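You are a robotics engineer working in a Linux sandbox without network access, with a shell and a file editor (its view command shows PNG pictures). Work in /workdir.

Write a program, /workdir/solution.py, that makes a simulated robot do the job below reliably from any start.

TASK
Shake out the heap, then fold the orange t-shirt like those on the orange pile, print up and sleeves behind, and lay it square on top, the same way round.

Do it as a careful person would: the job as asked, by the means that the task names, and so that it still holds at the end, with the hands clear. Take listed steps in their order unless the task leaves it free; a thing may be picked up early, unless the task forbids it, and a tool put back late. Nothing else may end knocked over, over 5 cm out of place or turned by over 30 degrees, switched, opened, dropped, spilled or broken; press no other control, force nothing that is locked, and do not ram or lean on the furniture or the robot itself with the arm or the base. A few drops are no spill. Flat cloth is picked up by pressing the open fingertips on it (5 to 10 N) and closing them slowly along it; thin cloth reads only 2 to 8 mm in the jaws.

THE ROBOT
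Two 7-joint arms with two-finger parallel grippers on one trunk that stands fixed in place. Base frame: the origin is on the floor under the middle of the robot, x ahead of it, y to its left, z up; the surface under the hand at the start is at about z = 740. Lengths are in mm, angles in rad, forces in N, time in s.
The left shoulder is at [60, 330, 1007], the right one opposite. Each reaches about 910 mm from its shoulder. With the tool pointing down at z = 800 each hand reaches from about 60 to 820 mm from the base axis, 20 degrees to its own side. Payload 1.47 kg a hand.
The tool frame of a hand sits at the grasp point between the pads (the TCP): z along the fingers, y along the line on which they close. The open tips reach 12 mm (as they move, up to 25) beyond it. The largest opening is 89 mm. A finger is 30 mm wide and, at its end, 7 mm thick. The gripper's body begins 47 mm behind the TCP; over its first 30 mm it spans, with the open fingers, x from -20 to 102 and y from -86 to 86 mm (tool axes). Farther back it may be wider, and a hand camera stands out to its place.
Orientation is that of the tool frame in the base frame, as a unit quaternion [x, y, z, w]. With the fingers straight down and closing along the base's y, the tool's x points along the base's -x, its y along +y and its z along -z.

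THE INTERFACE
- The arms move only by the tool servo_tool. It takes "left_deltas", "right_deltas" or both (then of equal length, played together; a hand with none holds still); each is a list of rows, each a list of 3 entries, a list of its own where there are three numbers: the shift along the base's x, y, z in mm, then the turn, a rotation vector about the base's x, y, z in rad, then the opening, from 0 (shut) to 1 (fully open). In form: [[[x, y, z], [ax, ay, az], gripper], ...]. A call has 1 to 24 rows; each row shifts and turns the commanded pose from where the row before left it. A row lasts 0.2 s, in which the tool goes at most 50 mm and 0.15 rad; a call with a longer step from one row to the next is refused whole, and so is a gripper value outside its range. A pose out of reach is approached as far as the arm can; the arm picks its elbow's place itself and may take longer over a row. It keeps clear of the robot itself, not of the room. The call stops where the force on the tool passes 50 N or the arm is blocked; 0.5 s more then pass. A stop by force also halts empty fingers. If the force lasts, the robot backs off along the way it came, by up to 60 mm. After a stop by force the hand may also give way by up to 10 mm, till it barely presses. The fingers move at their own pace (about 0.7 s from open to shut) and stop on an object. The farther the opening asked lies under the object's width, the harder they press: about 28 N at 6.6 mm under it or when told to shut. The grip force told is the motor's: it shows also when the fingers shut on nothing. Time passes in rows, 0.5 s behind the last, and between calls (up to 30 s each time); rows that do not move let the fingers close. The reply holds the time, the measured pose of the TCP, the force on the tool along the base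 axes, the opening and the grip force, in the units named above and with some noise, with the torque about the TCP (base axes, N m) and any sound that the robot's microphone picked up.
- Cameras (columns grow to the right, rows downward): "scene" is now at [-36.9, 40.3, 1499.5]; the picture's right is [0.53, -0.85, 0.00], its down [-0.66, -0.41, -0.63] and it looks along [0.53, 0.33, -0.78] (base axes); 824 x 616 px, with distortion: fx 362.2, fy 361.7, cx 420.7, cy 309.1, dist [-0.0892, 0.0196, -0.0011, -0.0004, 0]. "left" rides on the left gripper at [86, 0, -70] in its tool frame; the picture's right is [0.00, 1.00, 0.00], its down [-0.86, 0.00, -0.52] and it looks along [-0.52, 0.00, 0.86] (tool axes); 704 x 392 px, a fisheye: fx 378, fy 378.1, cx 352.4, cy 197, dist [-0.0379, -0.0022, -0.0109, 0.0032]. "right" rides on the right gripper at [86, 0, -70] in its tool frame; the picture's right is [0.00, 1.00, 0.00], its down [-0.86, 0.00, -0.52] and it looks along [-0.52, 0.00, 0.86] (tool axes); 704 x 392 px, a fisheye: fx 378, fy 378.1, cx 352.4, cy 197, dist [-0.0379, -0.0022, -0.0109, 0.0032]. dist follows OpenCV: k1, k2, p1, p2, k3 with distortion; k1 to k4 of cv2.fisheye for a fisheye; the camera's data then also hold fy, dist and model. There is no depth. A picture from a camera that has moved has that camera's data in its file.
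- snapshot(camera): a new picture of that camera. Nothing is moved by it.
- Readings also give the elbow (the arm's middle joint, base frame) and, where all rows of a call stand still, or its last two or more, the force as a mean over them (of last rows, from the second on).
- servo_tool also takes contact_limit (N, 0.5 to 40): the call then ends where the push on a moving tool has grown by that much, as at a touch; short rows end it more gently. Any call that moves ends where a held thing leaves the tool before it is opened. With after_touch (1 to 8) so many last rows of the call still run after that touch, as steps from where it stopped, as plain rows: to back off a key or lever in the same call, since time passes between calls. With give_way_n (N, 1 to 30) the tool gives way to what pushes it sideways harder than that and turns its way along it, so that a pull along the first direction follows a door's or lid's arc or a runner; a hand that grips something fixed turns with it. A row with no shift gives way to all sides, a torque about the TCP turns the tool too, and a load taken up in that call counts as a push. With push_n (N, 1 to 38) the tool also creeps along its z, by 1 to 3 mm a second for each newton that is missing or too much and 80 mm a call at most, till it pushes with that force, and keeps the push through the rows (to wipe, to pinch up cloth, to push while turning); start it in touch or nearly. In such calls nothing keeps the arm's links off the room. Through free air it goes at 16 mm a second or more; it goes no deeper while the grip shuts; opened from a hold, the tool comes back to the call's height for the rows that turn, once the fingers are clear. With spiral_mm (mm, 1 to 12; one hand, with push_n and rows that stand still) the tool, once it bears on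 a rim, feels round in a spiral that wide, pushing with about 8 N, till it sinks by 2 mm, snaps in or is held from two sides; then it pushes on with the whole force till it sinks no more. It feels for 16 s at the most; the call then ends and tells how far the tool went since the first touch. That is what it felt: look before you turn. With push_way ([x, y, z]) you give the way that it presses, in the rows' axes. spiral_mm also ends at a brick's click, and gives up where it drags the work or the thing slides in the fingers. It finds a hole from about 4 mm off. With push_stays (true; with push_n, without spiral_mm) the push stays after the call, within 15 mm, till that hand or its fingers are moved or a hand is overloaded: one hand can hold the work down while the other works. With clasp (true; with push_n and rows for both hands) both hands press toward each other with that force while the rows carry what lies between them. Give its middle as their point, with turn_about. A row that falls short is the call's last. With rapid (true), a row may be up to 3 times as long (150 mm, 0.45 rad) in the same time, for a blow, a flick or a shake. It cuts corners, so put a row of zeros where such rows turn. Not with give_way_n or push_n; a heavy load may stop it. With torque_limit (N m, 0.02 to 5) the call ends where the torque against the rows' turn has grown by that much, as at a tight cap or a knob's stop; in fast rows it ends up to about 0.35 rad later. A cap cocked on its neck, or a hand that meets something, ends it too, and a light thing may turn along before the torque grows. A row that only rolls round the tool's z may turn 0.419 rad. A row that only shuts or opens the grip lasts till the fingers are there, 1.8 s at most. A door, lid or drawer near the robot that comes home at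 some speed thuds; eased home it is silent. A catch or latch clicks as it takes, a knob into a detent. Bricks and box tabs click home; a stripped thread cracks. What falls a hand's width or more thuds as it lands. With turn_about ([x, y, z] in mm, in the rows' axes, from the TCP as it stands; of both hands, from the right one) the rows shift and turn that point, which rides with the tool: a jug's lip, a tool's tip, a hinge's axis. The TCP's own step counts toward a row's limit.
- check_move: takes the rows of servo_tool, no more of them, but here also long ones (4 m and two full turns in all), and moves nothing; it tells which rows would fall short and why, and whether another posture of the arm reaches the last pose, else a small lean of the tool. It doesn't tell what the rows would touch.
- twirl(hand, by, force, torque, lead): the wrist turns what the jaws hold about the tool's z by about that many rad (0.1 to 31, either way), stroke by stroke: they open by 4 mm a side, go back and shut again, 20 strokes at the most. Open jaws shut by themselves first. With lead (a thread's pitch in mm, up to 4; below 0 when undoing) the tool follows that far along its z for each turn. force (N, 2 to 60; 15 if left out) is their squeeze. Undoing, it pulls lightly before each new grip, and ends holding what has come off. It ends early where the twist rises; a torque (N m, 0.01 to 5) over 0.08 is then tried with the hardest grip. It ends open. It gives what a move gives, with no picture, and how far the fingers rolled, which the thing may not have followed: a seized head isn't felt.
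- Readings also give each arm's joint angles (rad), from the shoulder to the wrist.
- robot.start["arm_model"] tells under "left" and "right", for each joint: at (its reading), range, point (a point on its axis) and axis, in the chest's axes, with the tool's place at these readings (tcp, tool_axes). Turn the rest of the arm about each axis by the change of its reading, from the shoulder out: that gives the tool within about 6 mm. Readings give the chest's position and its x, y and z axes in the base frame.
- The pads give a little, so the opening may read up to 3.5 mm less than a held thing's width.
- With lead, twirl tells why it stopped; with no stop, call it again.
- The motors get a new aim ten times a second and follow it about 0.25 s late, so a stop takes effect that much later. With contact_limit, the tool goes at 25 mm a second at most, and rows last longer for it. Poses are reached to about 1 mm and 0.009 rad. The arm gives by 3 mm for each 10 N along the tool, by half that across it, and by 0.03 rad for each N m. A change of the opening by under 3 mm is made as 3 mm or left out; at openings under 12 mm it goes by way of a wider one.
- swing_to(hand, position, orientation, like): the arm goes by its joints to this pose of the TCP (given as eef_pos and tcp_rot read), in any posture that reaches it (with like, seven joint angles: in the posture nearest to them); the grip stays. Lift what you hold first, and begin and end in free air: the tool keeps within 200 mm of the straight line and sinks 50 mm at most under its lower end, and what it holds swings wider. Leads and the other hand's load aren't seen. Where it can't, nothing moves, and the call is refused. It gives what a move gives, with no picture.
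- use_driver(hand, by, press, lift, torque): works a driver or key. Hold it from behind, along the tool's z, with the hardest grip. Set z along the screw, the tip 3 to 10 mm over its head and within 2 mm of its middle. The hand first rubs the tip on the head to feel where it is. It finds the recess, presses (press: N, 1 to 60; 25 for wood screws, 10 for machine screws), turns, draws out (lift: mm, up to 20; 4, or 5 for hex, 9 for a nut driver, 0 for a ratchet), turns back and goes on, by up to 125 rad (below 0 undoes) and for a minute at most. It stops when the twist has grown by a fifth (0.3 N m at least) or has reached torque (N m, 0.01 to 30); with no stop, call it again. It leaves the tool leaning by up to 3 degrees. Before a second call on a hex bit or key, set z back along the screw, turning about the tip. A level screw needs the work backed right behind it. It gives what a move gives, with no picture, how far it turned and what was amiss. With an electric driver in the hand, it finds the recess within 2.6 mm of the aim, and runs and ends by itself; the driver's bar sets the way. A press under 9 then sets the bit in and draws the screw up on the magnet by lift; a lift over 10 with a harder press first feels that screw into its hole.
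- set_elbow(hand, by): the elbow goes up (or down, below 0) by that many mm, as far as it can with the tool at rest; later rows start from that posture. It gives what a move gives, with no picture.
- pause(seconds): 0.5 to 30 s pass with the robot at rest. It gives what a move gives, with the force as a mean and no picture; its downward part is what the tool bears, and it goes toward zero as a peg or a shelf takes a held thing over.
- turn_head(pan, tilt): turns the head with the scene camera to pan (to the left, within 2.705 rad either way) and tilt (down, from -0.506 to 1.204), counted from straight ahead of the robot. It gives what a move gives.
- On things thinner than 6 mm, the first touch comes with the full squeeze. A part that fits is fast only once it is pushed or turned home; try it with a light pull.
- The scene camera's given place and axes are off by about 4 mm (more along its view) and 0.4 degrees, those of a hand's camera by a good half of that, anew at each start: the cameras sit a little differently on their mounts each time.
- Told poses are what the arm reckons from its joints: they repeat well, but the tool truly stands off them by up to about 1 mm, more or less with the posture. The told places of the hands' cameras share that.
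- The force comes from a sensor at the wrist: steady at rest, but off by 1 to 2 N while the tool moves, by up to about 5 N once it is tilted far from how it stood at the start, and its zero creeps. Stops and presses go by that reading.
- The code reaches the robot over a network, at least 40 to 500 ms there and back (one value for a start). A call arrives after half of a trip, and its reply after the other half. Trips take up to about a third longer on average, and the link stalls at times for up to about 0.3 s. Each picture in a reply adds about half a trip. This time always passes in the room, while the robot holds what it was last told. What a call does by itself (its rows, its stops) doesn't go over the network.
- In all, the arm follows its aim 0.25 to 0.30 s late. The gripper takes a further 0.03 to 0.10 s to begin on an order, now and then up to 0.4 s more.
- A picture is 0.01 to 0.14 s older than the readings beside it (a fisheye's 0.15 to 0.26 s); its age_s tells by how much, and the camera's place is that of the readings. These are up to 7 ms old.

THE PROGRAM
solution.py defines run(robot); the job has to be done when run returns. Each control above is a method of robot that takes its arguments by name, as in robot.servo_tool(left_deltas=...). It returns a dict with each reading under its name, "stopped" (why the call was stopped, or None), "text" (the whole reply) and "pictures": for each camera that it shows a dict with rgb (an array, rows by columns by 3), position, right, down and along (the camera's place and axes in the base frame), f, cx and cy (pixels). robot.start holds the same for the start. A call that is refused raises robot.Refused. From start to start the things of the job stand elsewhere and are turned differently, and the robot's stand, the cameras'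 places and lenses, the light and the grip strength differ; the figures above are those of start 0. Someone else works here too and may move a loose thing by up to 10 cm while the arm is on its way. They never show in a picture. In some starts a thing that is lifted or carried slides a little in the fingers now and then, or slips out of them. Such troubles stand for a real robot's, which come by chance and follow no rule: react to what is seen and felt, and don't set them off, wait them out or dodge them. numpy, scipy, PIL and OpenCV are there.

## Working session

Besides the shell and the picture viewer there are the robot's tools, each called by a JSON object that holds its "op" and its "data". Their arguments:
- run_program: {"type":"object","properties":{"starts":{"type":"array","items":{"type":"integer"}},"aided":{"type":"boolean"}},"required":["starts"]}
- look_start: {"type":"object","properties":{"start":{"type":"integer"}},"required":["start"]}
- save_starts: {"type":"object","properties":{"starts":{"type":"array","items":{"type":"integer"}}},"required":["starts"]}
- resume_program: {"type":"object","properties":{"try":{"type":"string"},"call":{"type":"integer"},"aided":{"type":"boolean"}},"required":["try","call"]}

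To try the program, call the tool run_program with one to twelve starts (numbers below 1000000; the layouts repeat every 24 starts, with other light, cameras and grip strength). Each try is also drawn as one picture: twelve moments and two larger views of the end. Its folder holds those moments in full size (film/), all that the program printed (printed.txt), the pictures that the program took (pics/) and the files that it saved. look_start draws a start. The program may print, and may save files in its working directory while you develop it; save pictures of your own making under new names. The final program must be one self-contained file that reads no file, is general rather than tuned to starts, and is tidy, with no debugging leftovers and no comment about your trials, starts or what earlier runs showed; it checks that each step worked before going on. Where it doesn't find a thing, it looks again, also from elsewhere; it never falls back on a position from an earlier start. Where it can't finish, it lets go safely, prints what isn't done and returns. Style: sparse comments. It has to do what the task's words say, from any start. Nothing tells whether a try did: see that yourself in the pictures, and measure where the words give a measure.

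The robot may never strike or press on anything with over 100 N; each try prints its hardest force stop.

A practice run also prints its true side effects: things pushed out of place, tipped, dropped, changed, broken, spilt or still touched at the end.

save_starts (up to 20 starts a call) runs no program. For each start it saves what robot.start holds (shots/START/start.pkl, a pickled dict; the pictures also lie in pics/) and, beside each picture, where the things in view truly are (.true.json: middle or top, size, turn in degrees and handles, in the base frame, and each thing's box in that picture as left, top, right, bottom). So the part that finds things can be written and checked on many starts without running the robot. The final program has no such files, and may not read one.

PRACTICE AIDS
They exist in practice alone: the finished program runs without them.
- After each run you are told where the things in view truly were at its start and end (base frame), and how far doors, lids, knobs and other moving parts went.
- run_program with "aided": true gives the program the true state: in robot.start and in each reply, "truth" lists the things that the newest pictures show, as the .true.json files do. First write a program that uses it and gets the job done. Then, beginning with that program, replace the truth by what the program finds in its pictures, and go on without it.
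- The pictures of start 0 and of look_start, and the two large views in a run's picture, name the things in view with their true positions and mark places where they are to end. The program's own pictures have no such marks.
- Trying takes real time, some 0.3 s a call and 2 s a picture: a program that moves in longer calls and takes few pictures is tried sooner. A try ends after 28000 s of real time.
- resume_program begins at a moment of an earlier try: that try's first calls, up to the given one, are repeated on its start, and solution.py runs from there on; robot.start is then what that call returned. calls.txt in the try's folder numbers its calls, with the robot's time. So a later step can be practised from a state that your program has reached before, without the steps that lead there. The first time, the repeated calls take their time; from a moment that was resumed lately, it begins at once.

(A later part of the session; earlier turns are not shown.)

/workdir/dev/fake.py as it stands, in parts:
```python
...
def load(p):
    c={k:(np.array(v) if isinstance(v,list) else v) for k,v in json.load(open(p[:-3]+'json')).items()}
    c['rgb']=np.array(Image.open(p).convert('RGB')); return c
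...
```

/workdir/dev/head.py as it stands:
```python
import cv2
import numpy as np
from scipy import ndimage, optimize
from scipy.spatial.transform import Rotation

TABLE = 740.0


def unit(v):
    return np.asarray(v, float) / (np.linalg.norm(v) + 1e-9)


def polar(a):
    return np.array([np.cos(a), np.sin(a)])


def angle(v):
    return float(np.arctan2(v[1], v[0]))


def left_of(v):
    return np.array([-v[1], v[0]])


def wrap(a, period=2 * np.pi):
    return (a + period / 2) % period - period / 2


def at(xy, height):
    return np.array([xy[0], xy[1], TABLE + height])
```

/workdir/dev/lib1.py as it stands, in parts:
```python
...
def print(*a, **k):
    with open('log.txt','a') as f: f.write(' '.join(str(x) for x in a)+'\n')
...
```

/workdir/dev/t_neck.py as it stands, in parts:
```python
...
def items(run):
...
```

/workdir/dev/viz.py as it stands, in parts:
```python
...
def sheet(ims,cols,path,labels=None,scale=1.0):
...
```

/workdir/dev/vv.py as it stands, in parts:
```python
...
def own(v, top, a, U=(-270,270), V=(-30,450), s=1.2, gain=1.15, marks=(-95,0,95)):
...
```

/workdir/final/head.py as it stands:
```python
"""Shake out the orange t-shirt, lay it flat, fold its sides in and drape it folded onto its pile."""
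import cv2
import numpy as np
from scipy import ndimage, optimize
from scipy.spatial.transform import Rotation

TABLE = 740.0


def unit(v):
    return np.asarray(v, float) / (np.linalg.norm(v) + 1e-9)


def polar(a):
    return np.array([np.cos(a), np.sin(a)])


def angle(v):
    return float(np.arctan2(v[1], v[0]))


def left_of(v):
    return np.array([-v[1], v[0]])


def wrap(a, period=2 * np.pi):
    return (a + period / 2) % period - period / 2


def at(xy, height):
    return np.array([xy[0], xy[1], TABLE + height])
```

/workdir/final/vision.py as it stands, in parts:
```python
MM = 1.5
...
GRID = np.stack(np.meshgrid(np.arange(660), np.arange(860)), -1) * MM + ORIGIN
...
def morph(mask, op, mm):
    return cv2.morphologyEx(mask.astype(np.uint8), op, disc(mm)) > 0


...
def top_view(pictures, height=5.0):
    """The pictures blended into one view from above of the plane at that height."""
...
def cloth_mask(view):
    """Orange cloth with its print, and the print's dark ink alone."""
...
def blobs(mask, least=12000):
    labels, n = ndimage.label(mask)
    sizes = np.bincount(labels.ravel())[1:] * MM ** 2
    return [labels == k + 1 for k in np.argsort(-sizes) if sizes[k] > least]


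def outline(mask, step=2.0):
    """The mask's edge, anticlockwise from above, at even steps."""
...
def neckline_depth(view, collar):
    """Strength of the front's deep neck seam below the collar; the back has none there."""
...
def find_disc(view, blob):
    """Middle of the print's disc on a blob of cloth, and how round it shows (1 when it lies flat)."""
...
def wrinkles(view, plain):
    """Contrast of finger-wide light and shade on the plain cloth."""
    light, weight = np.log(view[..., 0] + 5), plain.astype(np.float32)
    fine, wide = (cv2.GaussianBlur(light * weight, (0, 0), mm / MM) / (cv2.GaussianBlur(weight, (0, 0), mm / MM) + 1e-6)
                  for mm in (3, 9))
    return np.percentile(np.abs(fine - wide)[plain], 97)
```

View /workdir/runs/023_start277/film.png

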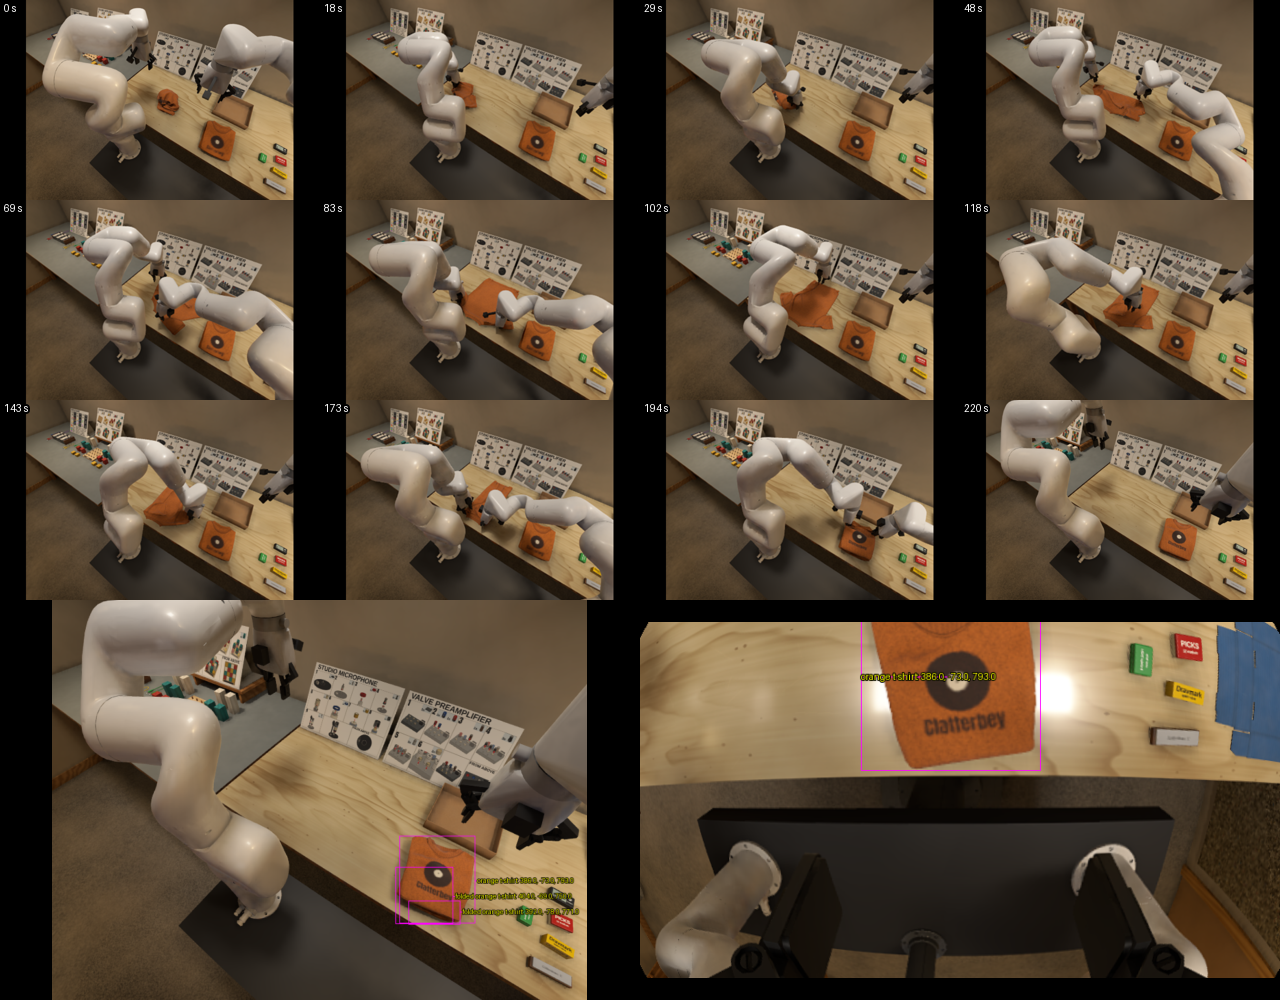

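```bash
cd /workdir/dev; python3 - <<'E'
import json,glob
f=glob.glob('/workdir/shots/0/pics/*scene.true.json')[0]
d=json.load(open(f))
L=d if isinstance(d,list) else [x for v in d.values() if isinstance(v,list) for x in v]
for t in L:
    if isinstance(t,dict) and 'orange' in t['name']: print(t)
E
cat > ve.py <<'E'
import sys
from vv import *
# true top pile shirt: x, y, turn, by layout
PT={12:(432,-91,-91),13:(392,-78,-84),14:(410,40,-84),15:(451,25,-96),16:(399,-13,-83),17:(507,-112,-91),18:(403,-64,-86),19:(396,114,-95),20:(354,38,-80),21:(486,-35,-93),22:(383,68,-85),23:(405,10,-92)}
if os.path.exists('pt.json'): PT.update({int(k):v for k,v in json.load(open('pt.json')).items()})
def measure(d,k=0):
    st=int(d.split('start')[-1]); x,y,t=PT[st%24]; c=np.array([x,y],float); a=np.radians(t+90)
    fs=sorted(glob.glob(d+'/pics/*_right.png'),key=lambda f:int(os.path.basename(f).split('_')[0]))
    fs=fs[len(fs)-2-2*k:len(fs)-2*k]
    v=top_view([load(f) for f in fs],55)
    b=min(blobs(cloth_mask(v)[0]), key=lambda b: np.linalg.norm(GRID[b].mean(0) - c))
    fr=np.array([left_of(polar(a)),polar(a)]); o=(outline(b)-c)@fr.T
    m,r=find_disc(v,b); A,B=np.moveaxis((GRID-m)@fr.T,-1,0)
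    plain = (morph(b, cv2.MORPH_ERODE, 12) & (np.hypot(A, B) > 44) & (B > -80) & (B < 58) & ((np.abs(A) > 60) | (B > -35)))
    seam=max(neckline_depth(v,dict(middle=m+np.array([off,120])@fr,frame=-fr)) for off in (-8,0,8))
    _,size,turn=cv2.minAreaRect(o.astype(np.float32))
    print(st,'u',o[:,0].min().round(),o[:,0].max().round(),'v',o[:,1].min().round(),o[:,1].max().round(),'size',np.sort(size).round(),'turn',round(float(wrap(turn,90)),1),'fill',round(b.sum()*MM**2/size[0]/size[1],2),'disc',(fr@(m-c)).round(),'round %.2f wr %.3f seam %.3f'%(r,wrinkles(v,plain),seam))
    s=0.7; im=own(v,c,a,U=(-135,135),V=(-145,150),s=s,marks=(),gain=1.0)
    cv2.rectangle(im,(int((135-94.5)/s),int((150-114.5)/s)),(int((135+94.5)/s),int((150+114.5)/s)),(0,255,255),1)
    return im,str(st)
if __name__=='__main__':
    R=[measure(d) for d in sorted(glob.glob(f'/workdir/runs/{sys.argv[1]}_start*'),key=lambda d:int(d.split('start')[-1]))]
    sheet([r[0] for r in R],4,'/tmp/v.png',[r[1] for r in R])
E
python3 ve.py 023
```

```text
{'name': 'orange t-shirt', 'centre': [441.0, 376.0, 772.0], 'corners': [[334.0, 396.0, 745.0], [397.0, 281.0, 760.0], [533.0, 365.0, 747.0], [516.0, 471.0, 744.0]], 'top_z': 846.0, 'own_corners': [[438.0, 438.0, 742.0], [438.0, 389.0, 741.0], [345.0, 344.0, 741.0], [512.0, 424.0, 741.0]], 'lies_open': 0.2, 'neck': [420.0, 288.0, 744.0], 'box': [376, 282, 440, 353]}
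{'name': 'folded orange t-shirt', 'centre': [353.0, 34.0, 771.0], 'size': [189.0, 229.0, 21.0], 'yaw': -83.0, 'tilt': 0, 'foot_top_z': [761.0, 782.0], 'box': [468, 354, 568, 464]}
{'name': 'folded orange t-shirt', 'centre': [365.0, 43.0, 750.0], 'size': [189.0, 229.0, 21.0], 'yaw': -85.0, 'tilt': 0, 'foot_top_z': [738.0, 762.0], 'box': [464, 357, 539, 463]}
276 u -94.0 101.0 v -122.0 107.0 size [195. 228.] turn -1.0 fill 0.89 disc [  6. -23.] round 0.97 wr 0.033 seam 0.081
277 u -84.0 108.0 v -115.0 116.0 size [191. 225.] turn -2.8 fill 0.91 disc [11. -9.] round 0.94 wr 0.039 seam 0.081
278 u -83.0 105.0 v -111.0 123.0 size [187. 236.] turn 0.6 fill 0.95 disc [13.  8.] round 0.96 wr 0.026 seam 0.080
279 u -91.0 95.0 v -101.0 118.0 size [186. 219.] turn -0.4 fill 0.94 disc [5. 5.] round 0.94 wr 0.037 seam 0.080
280 u -91.0 106.0 v -112.0 108.0 size [192. 219.] turn -1.9 fill 0.93 disc [  8. -17.] round 0.98 wr 0.032 seam 0.083
281 u -92.0 99.0 v -115.0 125.0 size [186. 240.] turn -1.6 fill 0.95 disc [5. 4.] round 0.99 wr 0.033 seam 0.082
282 u -96.0 94.0 v -111.0 122.0 size [189. 233.] turn 0.9 fill 0.94 disc [ 2. -2.] round 0.94 wr 0.024 seam 0.078
283 u -90.0 95.0 v -105.0 127.0 size [184. 232.] turn 0.2 fill 0.9 disc [ 1. 11.] round 0.98 wr 0.029 seam 0.093
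284 u -93.0 96.0 v -111.0 120.0 size [189. 231.] turn -0.3 fill 0.92 disc [ 8. -6.] round 0.90 wr 0.032 seam 0.082
285 u -83.0 104.0 v -107.0 117.0 size [188. 222.] turn -1.2 fill 0.94 disc [12. -3.] round 0.94 wr 0.023 seam 0.078
286 u -97.0 106.0 v -114.0 120.0 size [202. 231.] turn -2.6 fill 0.95 disc [5. 3.] round 0.96 wr 0.026 seam 0.078
287 u -94.0 93.0 v -118.0 113.0 size [187. 230.] turn -0.4 fill 0.9 disc [ -3. -15.] round 0.97 wr 0.024 seam 0.082
```

View /tmp/v.png

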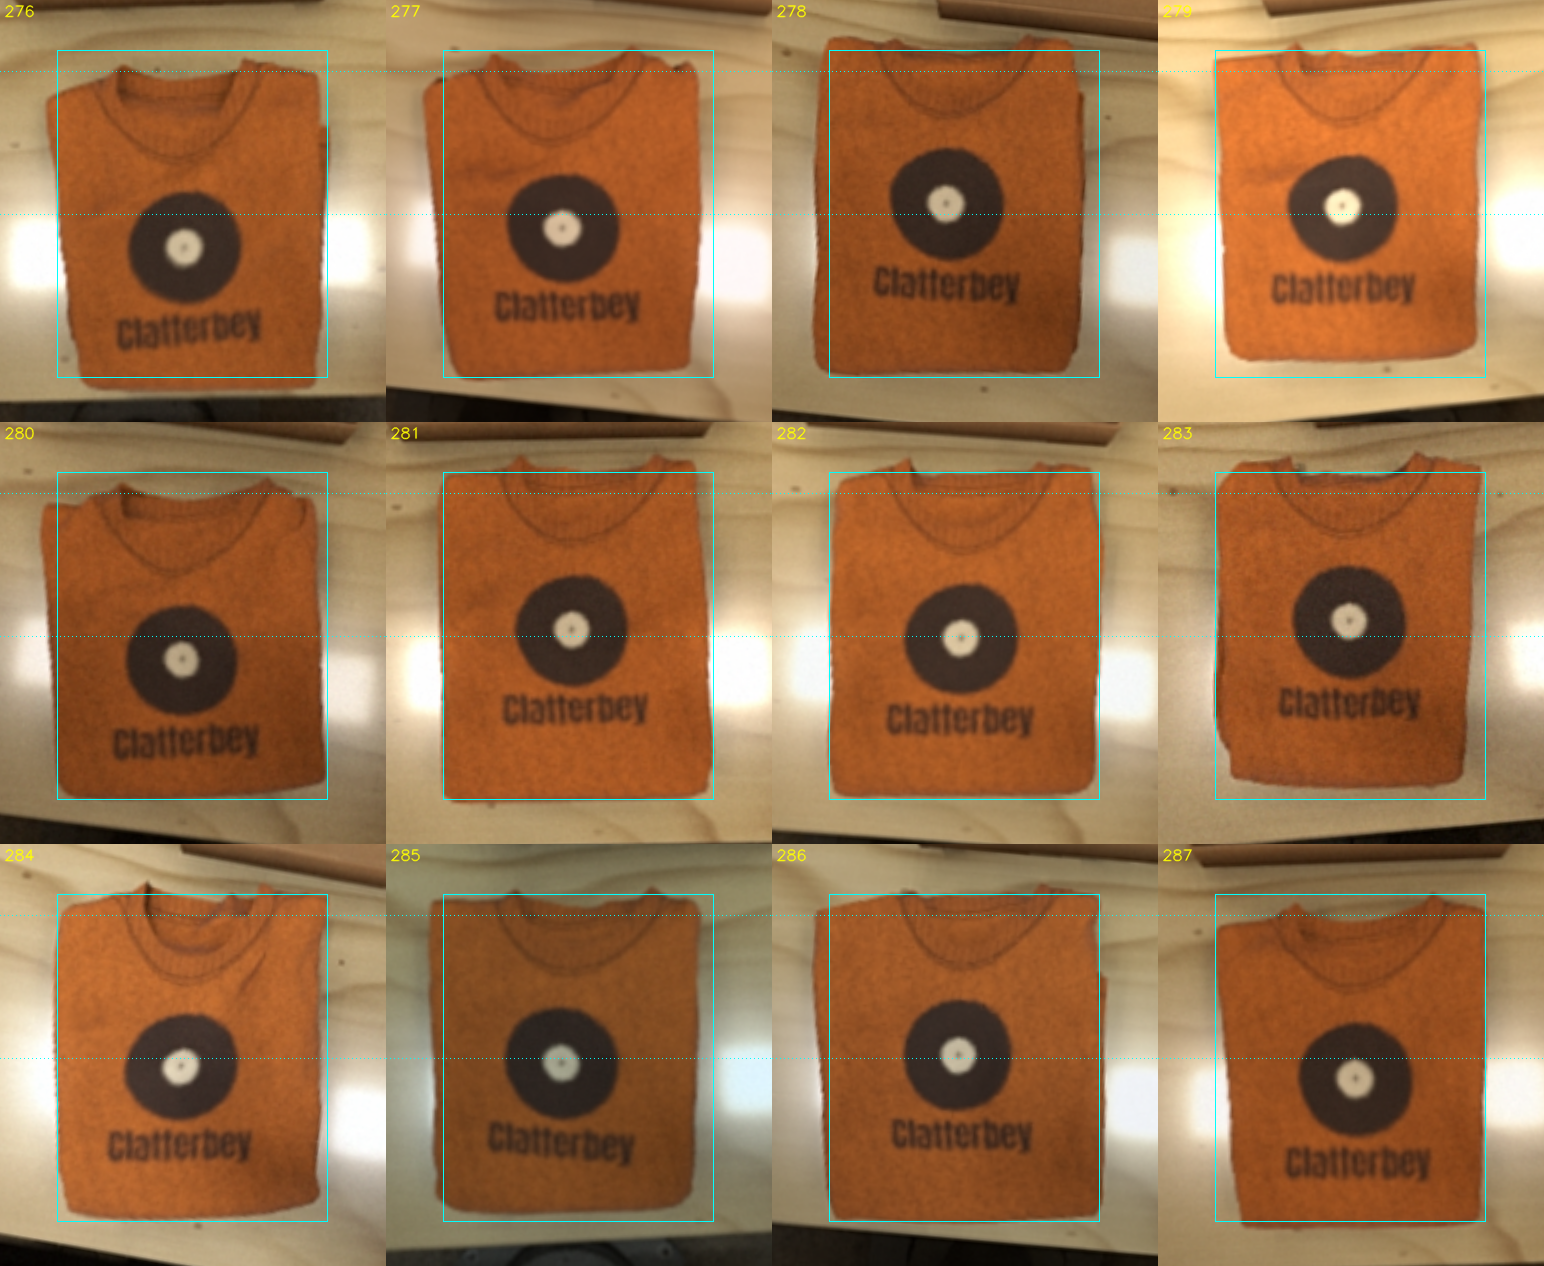

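{"op": "run_program", "data": {"starts": [264,265,266,267,268,269,270,271,272,273,274,275]}}

```text
start 264: the program ran to its end; ended at 277 s after 130 calls; force stops 0; side effects: none; picture: runs/024_start264/film.png
truly, at the start (base frame, mm): orange t-shirt middle [441.0, 376.0, 772.0], its own corners (two of the hem, then the upper outer ends) [[438.0, 438.0, 742.0], [438.0, 389.0, 741.0], [345.0, 344.0, 741.0], [512.0, 424.0, 741.0]], the middle of its top edge [420.0, 288.0, 744.0], 20% lying open; folded orange t-shirt middle [353.0, 34.0, 771.0], turned -83.0 degrees; folded orange t-shirt middle [365.0, 43.0, 750.0], turned -85.0 degrees; card tray middle [615.0, -45.0, 762.0], turned -90.0 degrees
truly, at the end (base frame, mm): orange t-shirt middle [348.0, 32.0, 794.0], its own corners (two of the hem, then the upper outer ends) [[419.0, 44.0, 795.0], [418.0, 27.0, 792.0], [397.0, 43.0, 797.0], [414.0, 8.0, 798.0]], the middle of its top edge [457.0, 42.0, 783.0], 27% lying open; folded orange t-shirt middle [353.0, 34.0, 771.0], turned -83.0 degrees; folded orange t-shirt middle [365.0, 43.0, 750.0], turned -85.0 degrees
Done: the shirt lies folded on its pile

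start 265: the program ran to its end; ended at 657 s after 326 calls; force stops 0; side effects: none; picture: runs/024_start265/film.png
truly, at the start (base frame, mm): orange t-shirt middle [419.0, 384.0, 772.0], its own corners (two of the hem, then the upper outer ends) [[422.0, 322.0, 742.0], [421.0, 371.0, 741.0], [515.0, 416.0, 741.0], [348.0, 337.0, 741.0]], the middle of its top edge [440.0, 473.0, 744.0], 20% lying open; folded orange t-shirt middle [356.0, 15.0, 771.0], turned -94.0 degrees; folded orange t-shirt middle [366.0, 14.0, 750.0], turned -97.0 degrees; card tray middle [615.0, -45.0, 762.0], turned -90.0 degrees; preamp leaflet middle [824.0, 130.0, 873.0], turned -90.0 degrees
truly, at the end (base frame, mm): orange t-shirt middle [367.0, 499.0, 751.0], its own corners (two of the hem, then the upper outer ends) [[397.0, 531.0, 753.0], [415.0, 720.0, 758.0], [346.0, 418.0, 759.0], [192.0, 341.0, 742.0]], the middle of its top edge [414.0, 332.0, 749.0], 46% lying open; card tray middle [615.0, -45.0, 762.0], turned -90.0 degrees; folded orange t-shirt middle [356.0, 15.0, 771.0], turned -94.0 degrees; folded orange t-shirt middle [366.0, 14.0, 750.0], turned -97.0 degrees; earplug case middle [380.0, -295.0, 749.0], turned -2.0 degrees; guitar tuner middle [497.0, -385.0, 748.0], turned -93.0 degrees; pick tin middle [418.0, -390.0, 749.0], turned -85.0 degrees; valve carton middle [340.0, -385.0, 752.0], turned -94.0 degrees
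truly, parts that move: blue box inner wall turns from 90 (shut) to 0 (open) degrees: -0 at the start, -0 to -0 on the way, -0 at the end; blue box left front ear turns from 90 (shut) to 0 (open) degrees: -0 at the start, -0 to -0 on the way, -0 at the end; blue box wall top turns from 90 (shut) to 0 (open) degrees: -0 at the start, -0 to -0 on the way, -0 at the end; blue box front wall turns from 90 (shut) to 0 (open) degrees: -0 at the start, -0 to -0 on the way, -0 at the end; blue box left side turns from 90 (shut) to 0 (open) degrees: 0 at the start, 0 to 0 on the way, 0 at the end
Folding again, as the shirt lies off the middle
Folding again, as the shirt does not show its collar in the middle
Looking again, as a hand cannot get down to the cloth
Looking again, as a hand cannot get down to the cloth
Looking again, as a hand cannot get down to the cloth
Looking again, as a hand cannot get down to the cloth
Looking again, as a hand cannot get down to the cloth
Looking again, as a hand cannot get down to the cloth
Looking again, as a hand cannot get down to the cloth
Looking again, as a hand cannot get down to the cloth
Not done: the shirt is not folded onto its pile

start 266: the program ran to its end; ended at 233 s after 112 calls; force stops 0; side effects: none; picture: runs/024_start266/film.png
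truly, at the start (base frame, mm): orange t-shirt middle [469.0, 434.0, 772.0], its own corners (two of the hem, then the upper outer ends) [[472.0, 372.0, 742.0], [471.0, 421.0, 741.0], [565.0, 466.0, 741.0], [398.0, 387.0, 741.0]], the middle of its top edge [490.0, 523.0, 744.0], 20% lying open; folded orange t-shirt middle [387.0, 42.0, 771.0], turned -87.0 degrees; folded orange t-shirt middle [398.0, 47.0, 750.0], turned -90.0 degrees; card tray middle [660.0, 10.0, 762.0], turned -88.0 degrees; earplug case middle [430.0, -245.0, 749.0], turned -2.0 degrees
truly, at the end (base frame, mm): orange t-shirt middle [382.0, 46.0, 793.0], its own corners (two of the hem, then the upper outer ends) [[444.0, 89.0, 792.0], [446.0, 39.0, 789.0], [438.0, 79.0, 790.0], [436.0, 2.0, 796.0]], the middle of its top edge [504.0, 42.0, 781.0], 29% lying open; folded orange t-shirt middle [387.0, 42.0, 771.0], turned -87.0 degrees; folded orange t-shirt middle [398.0, 47.0, 750.0], turned -90.0 degrees
truly, parts that move: blue box inner wall turns from 90 (shut) to 0 (open) degrees: -0 at the start, -0 to -0 on the way, -0 at the end; blue box wall top turns from 90 (shut) to 0 (open) degrees: -0 at the start, -0 to -0 on the way, -0 at the end
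Done: the shirt lies folded on its pile

start 267: the program ran to its end; ended at 300 s after 155 calls; force stops 0; side effects: none; picture: runs/024_start267/film.png
truly, at the start (base frame, mm): orange t-shirt middle [569.0, 334.0, 772.0], its own corners (two of the hem, then the upper outer ends) [[572.0, 272.0, 742.0], [572.0, 321.0, 741.0], [665.0, 366.0, 741.0], [498.0, 286.0, 741.0]], the middle of its top edge [590.0, 422.0, 744.0], 20% lying open; folded orange t-shirt middle [512.0, -80.0, 771.0], turned -88.0 degrees; folded orange t-shirt middle [522.0, -76.0, 750.0], turned -91.0 degrees
truly, at the end (base frame, mm): orange t-shirt middle [514.0, -68.0, 793.0], its own corners (two of the hem, then the upper outer ends) [[574.0, -66.0, 789.0], [587.0, -80.0, 789.0], [547.0, -41.0, 797.0], [568.0, -101.0, 796.0]], the middle of its top edge [624.0, -80.0, 783.0], 29% lying open; folded orange t-shirt middle [512.0, -80.0, 771.0], turned -88.0 degrees; folded orange t-shirt middle [522.0, -76.0, 750.0], turned -91.0 degrees
truly, parts that move: blue box inner wall turns from 90 (shut) to 0 (open) degrees: -0 at the start, -0 to -0 on the way, -0 at the end; blue box wall top turns from 90 (shut) to 0 (open) degrees: -0 at the start, -0 to -0 on the way, -0 at the end
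Done: the shirt lies folded on its pile

start 268: the program ran to its end; ended at 202 s after 109 calls; force stops 0; side effects: none; picture: runs/024_start268/film.png
truly, at the start (base frame, mm): orange t-shirt middle [419.0, 434.0, 772.0], its own corners (two of the hem, then the upper outer ends) [[422.0, 372.0, 742.0], [421.0, 421.0, 741.0], [515.0, 466.0, 741.0], [348.0, 387.0, 741.0]], the middle of its top edge [440.0, 523.0, 744.0], 20% lying open; folded orange t-shirt middle [326.0, 1.0, 771.0], turned -89.0 degrees; folded orange t-shirt middle [336.0, 4.0, 750.0], turned -92.0 degrees; card tray middle [600.0, 26.0, 762.0], turned -90.0 degrees; preamp leaflet middle [824.0, 180.0, 873.0], turned -90.0 degrees; earplug case middle [380.0, -245.0, 749.0], turned -2.0 degrees
truly, at the end (base frame, mm): orange t-shirt middle [328.0, 12.0, 793.0], its own corners (two of the hem, then the upper outer ends) [[390.0, 35.0, 787.0], [395.0, 21.0, 787.0], [396.0, 27.0, 789.0], [374.0, -37.0, 796.0]], the middle of its top edge [442.0, -5.0, 778.0], 28% lying open; folded orange t-shirt middle [326.0, 1.0, 771.0], turned -89.0 degrees; folded orange t-shirt middle [336.0, 4.0, 750.0], turned -92.0 degrees
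truly, parts that move: blue box inner wall turns from 90 (shut) to 0 (open) degrees: -0 at the start, -0 to -0 on the way, -0 at the end; blue box wall top turns from 90 (shut) to 0 (open) degrees: -0 at the start, -0 to -0 on the way, -0 at the end; blue box front wall turns from 90 (shut) to 0 (open) degrees: -0 at the start, -0 to -0 on the way, -0 at the end
Done: the shirt lies folded on its pile

start 269: the program ran to its end; ended at 1129 s after 522 calls; force stops 0; side effects: none; picture: runs/024_start269/film.png
truly, at the start (base frame, mm): orange t-shirt middle [569.0, 334.0, 772.0], its own corners (two of the hem, then the upper outer ends) [[572.0, 272.0, 742.0], [571.0, 321.0, 741.0], [665.0, 366.0, 741.0], [498.0, 287.0, 741.0]], the middle of its top edge [590.0, 423.0, 744.0], 20% lying open; folded orange t-shirt middle [504.0, -46.0, 771.0], turned -87.0 degrees; folded orange t-shirt middle [515.0, -41.0, 750.0], turned -90.0 degrees
truly, at the end (base frame, mm): orange t-shirt middle [503.0, -40.0, 793.0], its own corners (two of the hem, then the upper outer ends) [[565.0, -22.0, 790.0], [570.0, -43.0, 789.0], [550.0, 1.0, 790.0], [559.0, -83.0, 797.0]], the middle of its top edge [612.0, -56.0, 783.0], 27% lying open; folded orange t-shirt middle [504.0, -46.0, 771.0], turned -87.0 degrees; folded orange t-shirt middle [515.0, -41.0, 750.0], turned -90.0 degrees
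truly, parts that move: blue box inner wall turns from 90 (shut) to 0 (open) degrees: -0 at the start, -0 to -0 on the way, -0 at the end; blue box wall top turns from 90 (shut) to 0 (open) degrees: -0 at the start, -0 to -0 on the way, -0 at the end; blue box front wall turns from 90 (shut) to 0 (open) degrees: -0 at the start, -0 to -0 on the way, -0 at the end; blue box left front ear turns from 90 (shut) to 0 (open) degrees: -0 at the start, -0 to -0 on the way, -0 at the end; blue box right front ear turns from 90 (shut) to 0 (open) degrees: -0 at the start, -0 to -0 on the way, -0 at the end; blue box left side turns from 90 (shut) to 0 (open) degrees: 0 at the start, 0 to 0 on the way, 0 at the end; blue box right side turns from 90 (shut) to 0 (open) degrees: 0 at the start, 0 to 0 on the way, 0 at the end
Folding again, as the shirt stands out at an end
Folding again, as the shirt does not show its collar in the middle
Folding again, as the shirt does not show its collar in the middle
Done: the shirt lies folded on its pile

start 270: the program ran to its end; ended at 229 s after 109 calls; force stops 0; side effects: none; picture: runs/024_start270/film.png
truly, at the start (base frame, mm): orange t-shirt middle [519.0, 434.0, 772.0], its own corners (two of the hem, then the upper outer ends) [[522.0, 372.0, 742.0], [522.0, 421.0, 741.0], [615.0, 466.0, 741.0], [448.0, 386.0, 741.0]], the middle of its top edge [540.0, 522.0, 744.0], 20% lying open; folded orange t-shirt middle [442.0, 63.0, 771.0], turned -82.0 degrees; folded orange t-shirt middle [454.0, 73.0, 750.0], turned -85.0 degrees; card tray middle [712.0, -8.0, 762.0], turned -89.0 degrees; earplug case middle [480.0, -245.0, 749.0], turned -2.0 degrees; valve carton middle [440.0, -335.0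, 752.0], turned -94.0 degrees; harmonica middle [365.0, -325.0, 749.0], turned -87.0 degrees
truly, at the end (base frame, mm): orange t-shirt middle [433.0, 61.0, 793.0], its own corners (two of the hem, then the upper outer ends) [[507.0, 84.0, 791.0], [522.0, 59.0, 788.0], [483.0, 81.0, 791.0], [475.0, 44.0, 795.0]], the middle of its top edge [539.0, 75.0, 783.0], 28% lying open; folded orange t-shirt middle [442.0, 63.0, 771.0], turned -82.0 degrees; folded orange t-shirt middle [454.0, 73.0, 750.0], turned -85.0 degrees
truly, parts that move: blue box inner wall turns from 90 (shut) to 0 (open) degrees: -0 at the start, -0 to -0 on the way, -0 at the end; blue box wall top turns from 90 (shut) to 0 (open) degrees: -0 at the start, -0 to -0 on the way, -0 at the end
Done: the shirt lies folded on its pile

start 271: the program ran to its end; ended at 225 s after 113 calls; force stops 0; side effects: none; picture: runs/024_start271/film.png
truly, at the start (base frame, mm): orange t-shirt middle [469.0, 434.0, 772.0], its own corners (two of the hem, then the upper outer ends) [[472.0, 372.0, 742.0], [471.0, 421.0, 741.0], [565.0, 466.0, 741.0], [398.0, 387.0, 741.0]], the middle of its top edge [490.0, 523.0, 744.0], 20% lying open; folded orange t-shirt middle [404.0, 36.0, 771.0], turned -96.0 degrees; folded orange t-shirt middle [413.0, 34.0, 750.0], turned -98.0 degrees
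truly, at the end (base frame, mm): orange t-shirt middle [408.0, 34.0, 793.0], its own corners (two of the hem, then the upper outer ends) [[464.0, 29.0, 790.0], [473.0, 13.0, 790.0], [478.0, 65.0, 790.0], [474.0, -3.0, 800.0]], the middle of its top edge [521.0, 26.0, 773.0], 28% lying open; folded orange t-shirt middle [404.0, 36.0, 771.0], turned -96.0 degrees; folded orange t-shirt middle [413.0, 34.0, 750.0], turned -98.0 degrees
truly, parts that move: blue box inner wall turns from 90 (shut) to 0 (open) degrees: -0 at the start, -0 to -0 on the way, -0 at the end; blue box wall top turns from 90 (shut) to 0 (open) degrees: -0 at the start, -0 to -0 on the way, -0 at the end
Done: the shirt lies folded on its pile

start 272: the program ran to its end; ended at 232 s after 109 calls; force stops 0; side effects: none; picture: runs/024_start272/film.png
truly, at the start (base frame, mm): orange t-shirt middle [469.0, 334.0, 772.0], its own corners (two of the hem, then the upper outer ends) [[472.0, 272.0, 742.0], [472.0, 321.0, 741.0], [565.0, 366.0, 741.0], [398.0, 286.0, 741.0]], the middle of its top edge [490.0, 422.0, 744.0], 20% lying open; folded orange t-shirt middle [391.0, -80.0, 771.0], turned -95.0 degrees; folded orange t-shirt middle [401.0, -82.0, 750.0], turned -98.0 degrees; card tray middle [665.0, -95.0, 762.0], turned -90.0 degrees
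truly, at the end (base frame, mm): orange t-shirt middle [393.0, -67.0, 792.0], its own corners (two of the hem, then the upper outer ends) [[452.0, -59.0, 789.0], [442.0, -67.0, 791.0], [462.0, -40.0, 786.0], [443.0, -119.0, 798.0]], the middle of its top edge [509.0, -87.0, 771.0], 29% lying open; folded orange t-shirt middle [391.0, -80.0, 771.0], turned -95.0 degrees; folded orange t-shirt middle [401.0, -82.0, 750.0], turned -98.0 degrees
truly, parts that move: blue box inner wall turns from 90 (shut) to 0 (open) degrees: -0 at the start, -0 to -0 on the way, -0 at the end; blue box wall top turns from 90 (shut) to 0 (open) degrees: -0 at the start, -0 to -0 on the way, -0 at the end
Done: the shirt lies folded on its pile

start 273: the program ran to its end; ended at 221 s after 109 calls; force stops 0; side effects: none; picture: runs/024_start273/film.png
truly, at the start (base frame, mm): orange t-shirt middle [419.0, 384.0, 772.0], its own corners (two of the hem, then the upper outer ends) [[422.0, 322.0, 742.0], [422.0, 371.0, 741.0], [515.0, 416.0, 741.0], [348.0, 336.0, 741.0]], the middle of its top edge [440.0, 472.0, 744.0], 20% lying open; folded orange t-shirt middle [335.0, -22.0, 771.0], turned -88.0 degrees; folded orange t-shirt middle [345.0, -17.0, 750.0], turned -91.0 degrees; card tray middle [605.0, -39.0, 762.0], turned -88.0 degrees; preamp leaflet middle [824.0, 130.0, 873.0], turned -90.0 degrees
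truly, at the end (base frame, mm): orange t-shirt middle [328.0, -20.0, 793.0], its own corners (two of the hem, then the upper outer ends) [[398.0, 5.0, 792.0], [402.0, -45.0, 790.0], [378.0, 21.0, 792.0], [383.0, -46.0, 794.0]], the middle of its top edge [439.0, -22.0, 783.0], 29% lying open; folded orange t-shirt middle [335.0, -22.0, 771.0], turned -88.0 degrees; folded orange t-shirt middle [345.0, -17.0, 750.0], turned -91.0 degrees
truly, parts that move: blue box inner wall turns from 90 (shut) to 0 (open) degrees: -0 at the start, -0 to -0 on the way, -0 at the end; blue box wall top turns from 90 (shut) to 0 (open) degrees: -0 at the start, -0 to -0 on the way, -0 at the end
Done: the shirt lies folded on its pile

start 274: the program ran to its end; ended at 224 s after 109 calls; force stops 0; side effects: none; picture: runs/024_start274/film.png
truly, at the start (base frame, mm): orange t-shirt middle [519.0, 334.0, 772.0], its own corners (two of the hem, then the upper outer ends) [[522.0, 272.0, 742.0], [522.0, 321.0, 741.0], [615.0, 366.0, 741.0], [448.0, 286.0, 741.0]], the middle of its top edge [540.0, 422.0, 744.0], 20% lying open; folded orange t-shirt middle [448.0, -48.0, 771.0], turned -79.0 degrees; folded orange t-shirt middle [458.0, -36.0, 750.0], turned -81.0 degrees; card tray middle [715.0, -95.0, 762.0], turned -90.0 degrees
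truly, at the end (base frame, mm): orange t-shirt middle [447.0, -45.0, 793.0], its own corners (two of the hem, then the upper outer ends) [[512.0, -5.0, 791.0], [517.0, -30.0, 790.0], [497.0, -1.0, 790.0], [499.0, -87.0, 795.0]], the middle of its top edge [560.0, -40.0, 783.0], 28% lying open; folded orange t-shirt middle [448.0, -48.0, 771.0], turned -79.0 degrees; folded orange t-shirt middle [458.0, -36.0, 750.0], turned -81.0 degrees
truly, parts that move: blue box inner wall turns from 90 (shut) to 0 (open) degrees: -0 at the start, -0 to -0 on the way, -0 at the end
Done: the shirt lies folded on its pile

start 275: the program ran to its end; ended at 215 s after 113 calls; force stops 0; side effects: none; picture: runs/024_start275/film.png
truly, at the start (base frame, mm): orange t-shirt middle [419.0, 434.0, 772.0], its own corners (two of the hem, then the upper outer ends) [[422.0, 372.0, 742.0], [422.0, 421.0, 741.0], [515.0, 466.0, 741.0], [348.0, 386.0, 741.0]], the middle of its top edge [440.0, 522.0, 744.0], 20% lying open; folded orange t-shirt middle [355.0, 47.0, 771.0], turned -88.0 degrees; folded orange t-shirt middle [365.0, 52.0, 750.0], turned -91.0 degrees; card tray middle [615.0, 5.0, 762.0], turned -90.0 degrees; preamp leaflet middle [824.0, 180.0, 873.0], turned -90.0 degrees; earplug case middle [380.0, -245.0, 749.0], turned -2.0 degrees
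truly, at the end (base frame, mm): orange t-shirt middle [340.0, 43.0, 793.0], its own corners (two of the hem, then the upper outer ends) [[400.0, 63.0, 791.0], [413.0, 5.0, 789.0], [374.0, 79.0, 791.0], [393.0, 16.0, 794.0]], the middle of its top edge [459.0, 44.0, 783.0], 30% lying open; folded orange t-shirt middle [355.0, 47.0, 771.0], turned -88.0 degrees; folded orange t-shirt middle [365.0, 52.0, 750.0], turned -91.0 degrees
truly, parts that move: blue box inner wall turns from 90 (shut) to 0 (open) degrees: -0 at the start, -0 to -0 on the way, -0 at the end; blue box wall top turns from 90 (shut) to 0 (open) degrees: -0 at the start, -0 to -0 on the way, -0 at the end
Done: the shirt lies folded on its pile
```

```bash
cd /workdir/dev; cat > pt.json <<'E'
{"0":[353,34,-83],"1":[356,15,-94],"2":[387,42,-87],"3":[512,-80,-88],"4":[326,1,-89],"5":[504,-46,-87],"6":[442,63,-82],"7":[404,36,-96],"8":[391,-80,-95],"9":[335,-22,-88],"10":[448,-48,-79],"11":[355,47,-88]}
E
python3 ve.py 024; tail -32 ../runs/024_start265/calls.txt | cut -c1-260; ls ../runs/024_start265/pics/*.png | tail -24
```

```text
264 u -84.0 103.0 v -115.0 122.0 size [180. 233.] turn -6.1 fill 0.9 disc [  8. -12.] round 0.97 wr 0.032 seam 0.087
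265 u -85.0 101.0 v -123.0 108.0 size [188. 228.] turn -1.5 fill 0.89 disc [11. -7.] round 0.87 wr 0.052 seam 0.031
266 u -94.0 101.0 v -114.0 127.0 size [188. 239.] turn 4.7 fill 0.92 disc [4. 1.] round 0.98 wr 0.022 seam 0.077
267 u -83.0 104.0 v -104.0 124.0 size [185. 230.] turn 1.0 fill 0.95 disc [11.  4.] round 0.96 wr 0.026 seam 0.079
268 u -93.0 102.0 v -105.0 124.0 size [187. 229.] turn 2.9 fill 0.94 disc [11.  8.] round 0.99 wr 0.026 seam 0.077
269 u -83.0 96.0 v -105.0 123.0 size [176. 230.] turn 1.6 fill 0.94 disc [9. 5.] round 0.98 wr 0.023 seam 0.072
270 u -94.0 97.0 v -115.0 113.0 size [190. 226.] turn -2.9 fill 0.91 disc [ -1. -18.] round 0.95 wr 0.031 seam 0.092
271 u -93.0 103.0 v -99.0 130.0 size [196. 229.] turn 0.7 fill 0.89 disc [ 3. 12.] round 0.94 wr 0.035 seam 0.083
272 u -89.0 107.0 v -109.0 119.0 size [192. 226.] turn 2.6 fill 0.94 disc [14. -0.] round 0.96 wr 0.029 seam 0.095
273 u -87.0 103.0 v -118.0 113.0 size [190. 231.] turn -0.8 fill 0.93 disc [ 8. -9.] round 0.97 wr 0.026 seam 0.070
274 u -102.0 95.0 v -103.0 126.0 size [191. 232.] turn 5.5 fill 0.88 disc [ 1. -1.] round 0.90 wr 0.037 seam 0.066
275 u -99.0 92.0 v -126.0 111.0 size [187. 239.] turn -1.8 fill 0.94 disc [  5. -16.] round 0.94 wr 0.029 seam 0.080
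295 613.9 s snapshot
296 616.9 s servo_tool
297 619.4 s servo_tool
298 620.6 s servo_tool
299 622.3 s servo_tool
300 622.5 s snapshot
301 623.9 s servo_tool
302 624.2 s snapshot
303 626.4 s servo_tool
304 628.1 s servo_tool
305 629.2 s servo_tool
306 631.0 s servo_tool
307 631.2 s snapshot
308 632.6 s servo_tool
309 632.9 s snapshot
310 635.1 s servo_tool
311 637.3 s servo_tool
312 638.5 s servo_tool
313 640.2 s servo_tool
314 640.5 s snapshot
315 641.9 s servo_tool
316 642.1 s snapshot
317 644.3 s servo_tool
318 646.0 s servo_tool
319 647.1 s servo_tool
320 648.9 s servo_tool
321 649.1 s snapshot
322 650.4 s servo_tool
323 650.6 s snapshot
324 653.0 s servo_tool
325 655.3 s servo_tool
326 656.4 s servo_tool
../runs/024_start265/pics/263_left.png
../runs/024_start265/pics/265_left.png
../runs/024_start265/pics/268_right.png
../runs/024_start265/pics/270_right.png
../runs/024_start265/pics/292_right.png
../runs/024_start265/pics/294_right.png
../runs/024_start265/pics/305_left.png
../runs/024_start265/pics/307_left.png
../runs/024_start265/pics/317_left.png
../runs/024_start265/pics/319_left.png
../runs/024_start265/pics/324_left.png
../runs/024_start265/pics/326_left.png
../runs/024_start265/pics/332_left.png
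../runs/024_start265/pics/334_left.png
../runs/024_start265/pics/339_left.png
../runs/024_start265/pics/341_left.png
../runs/024_start265/pics/346_left.png
../runs/024_start265/pics/348_left.png
../runs/024_start265/pics/353_left.png
../runs/024_start265/pics/356_left.png
../runs/024_start265/pics/361_left.png
../runs/024_start265/pics/363_left.png
../runs/024_start265/pics/368_left.png
../runs/024_start265/pics/370_left.png
```

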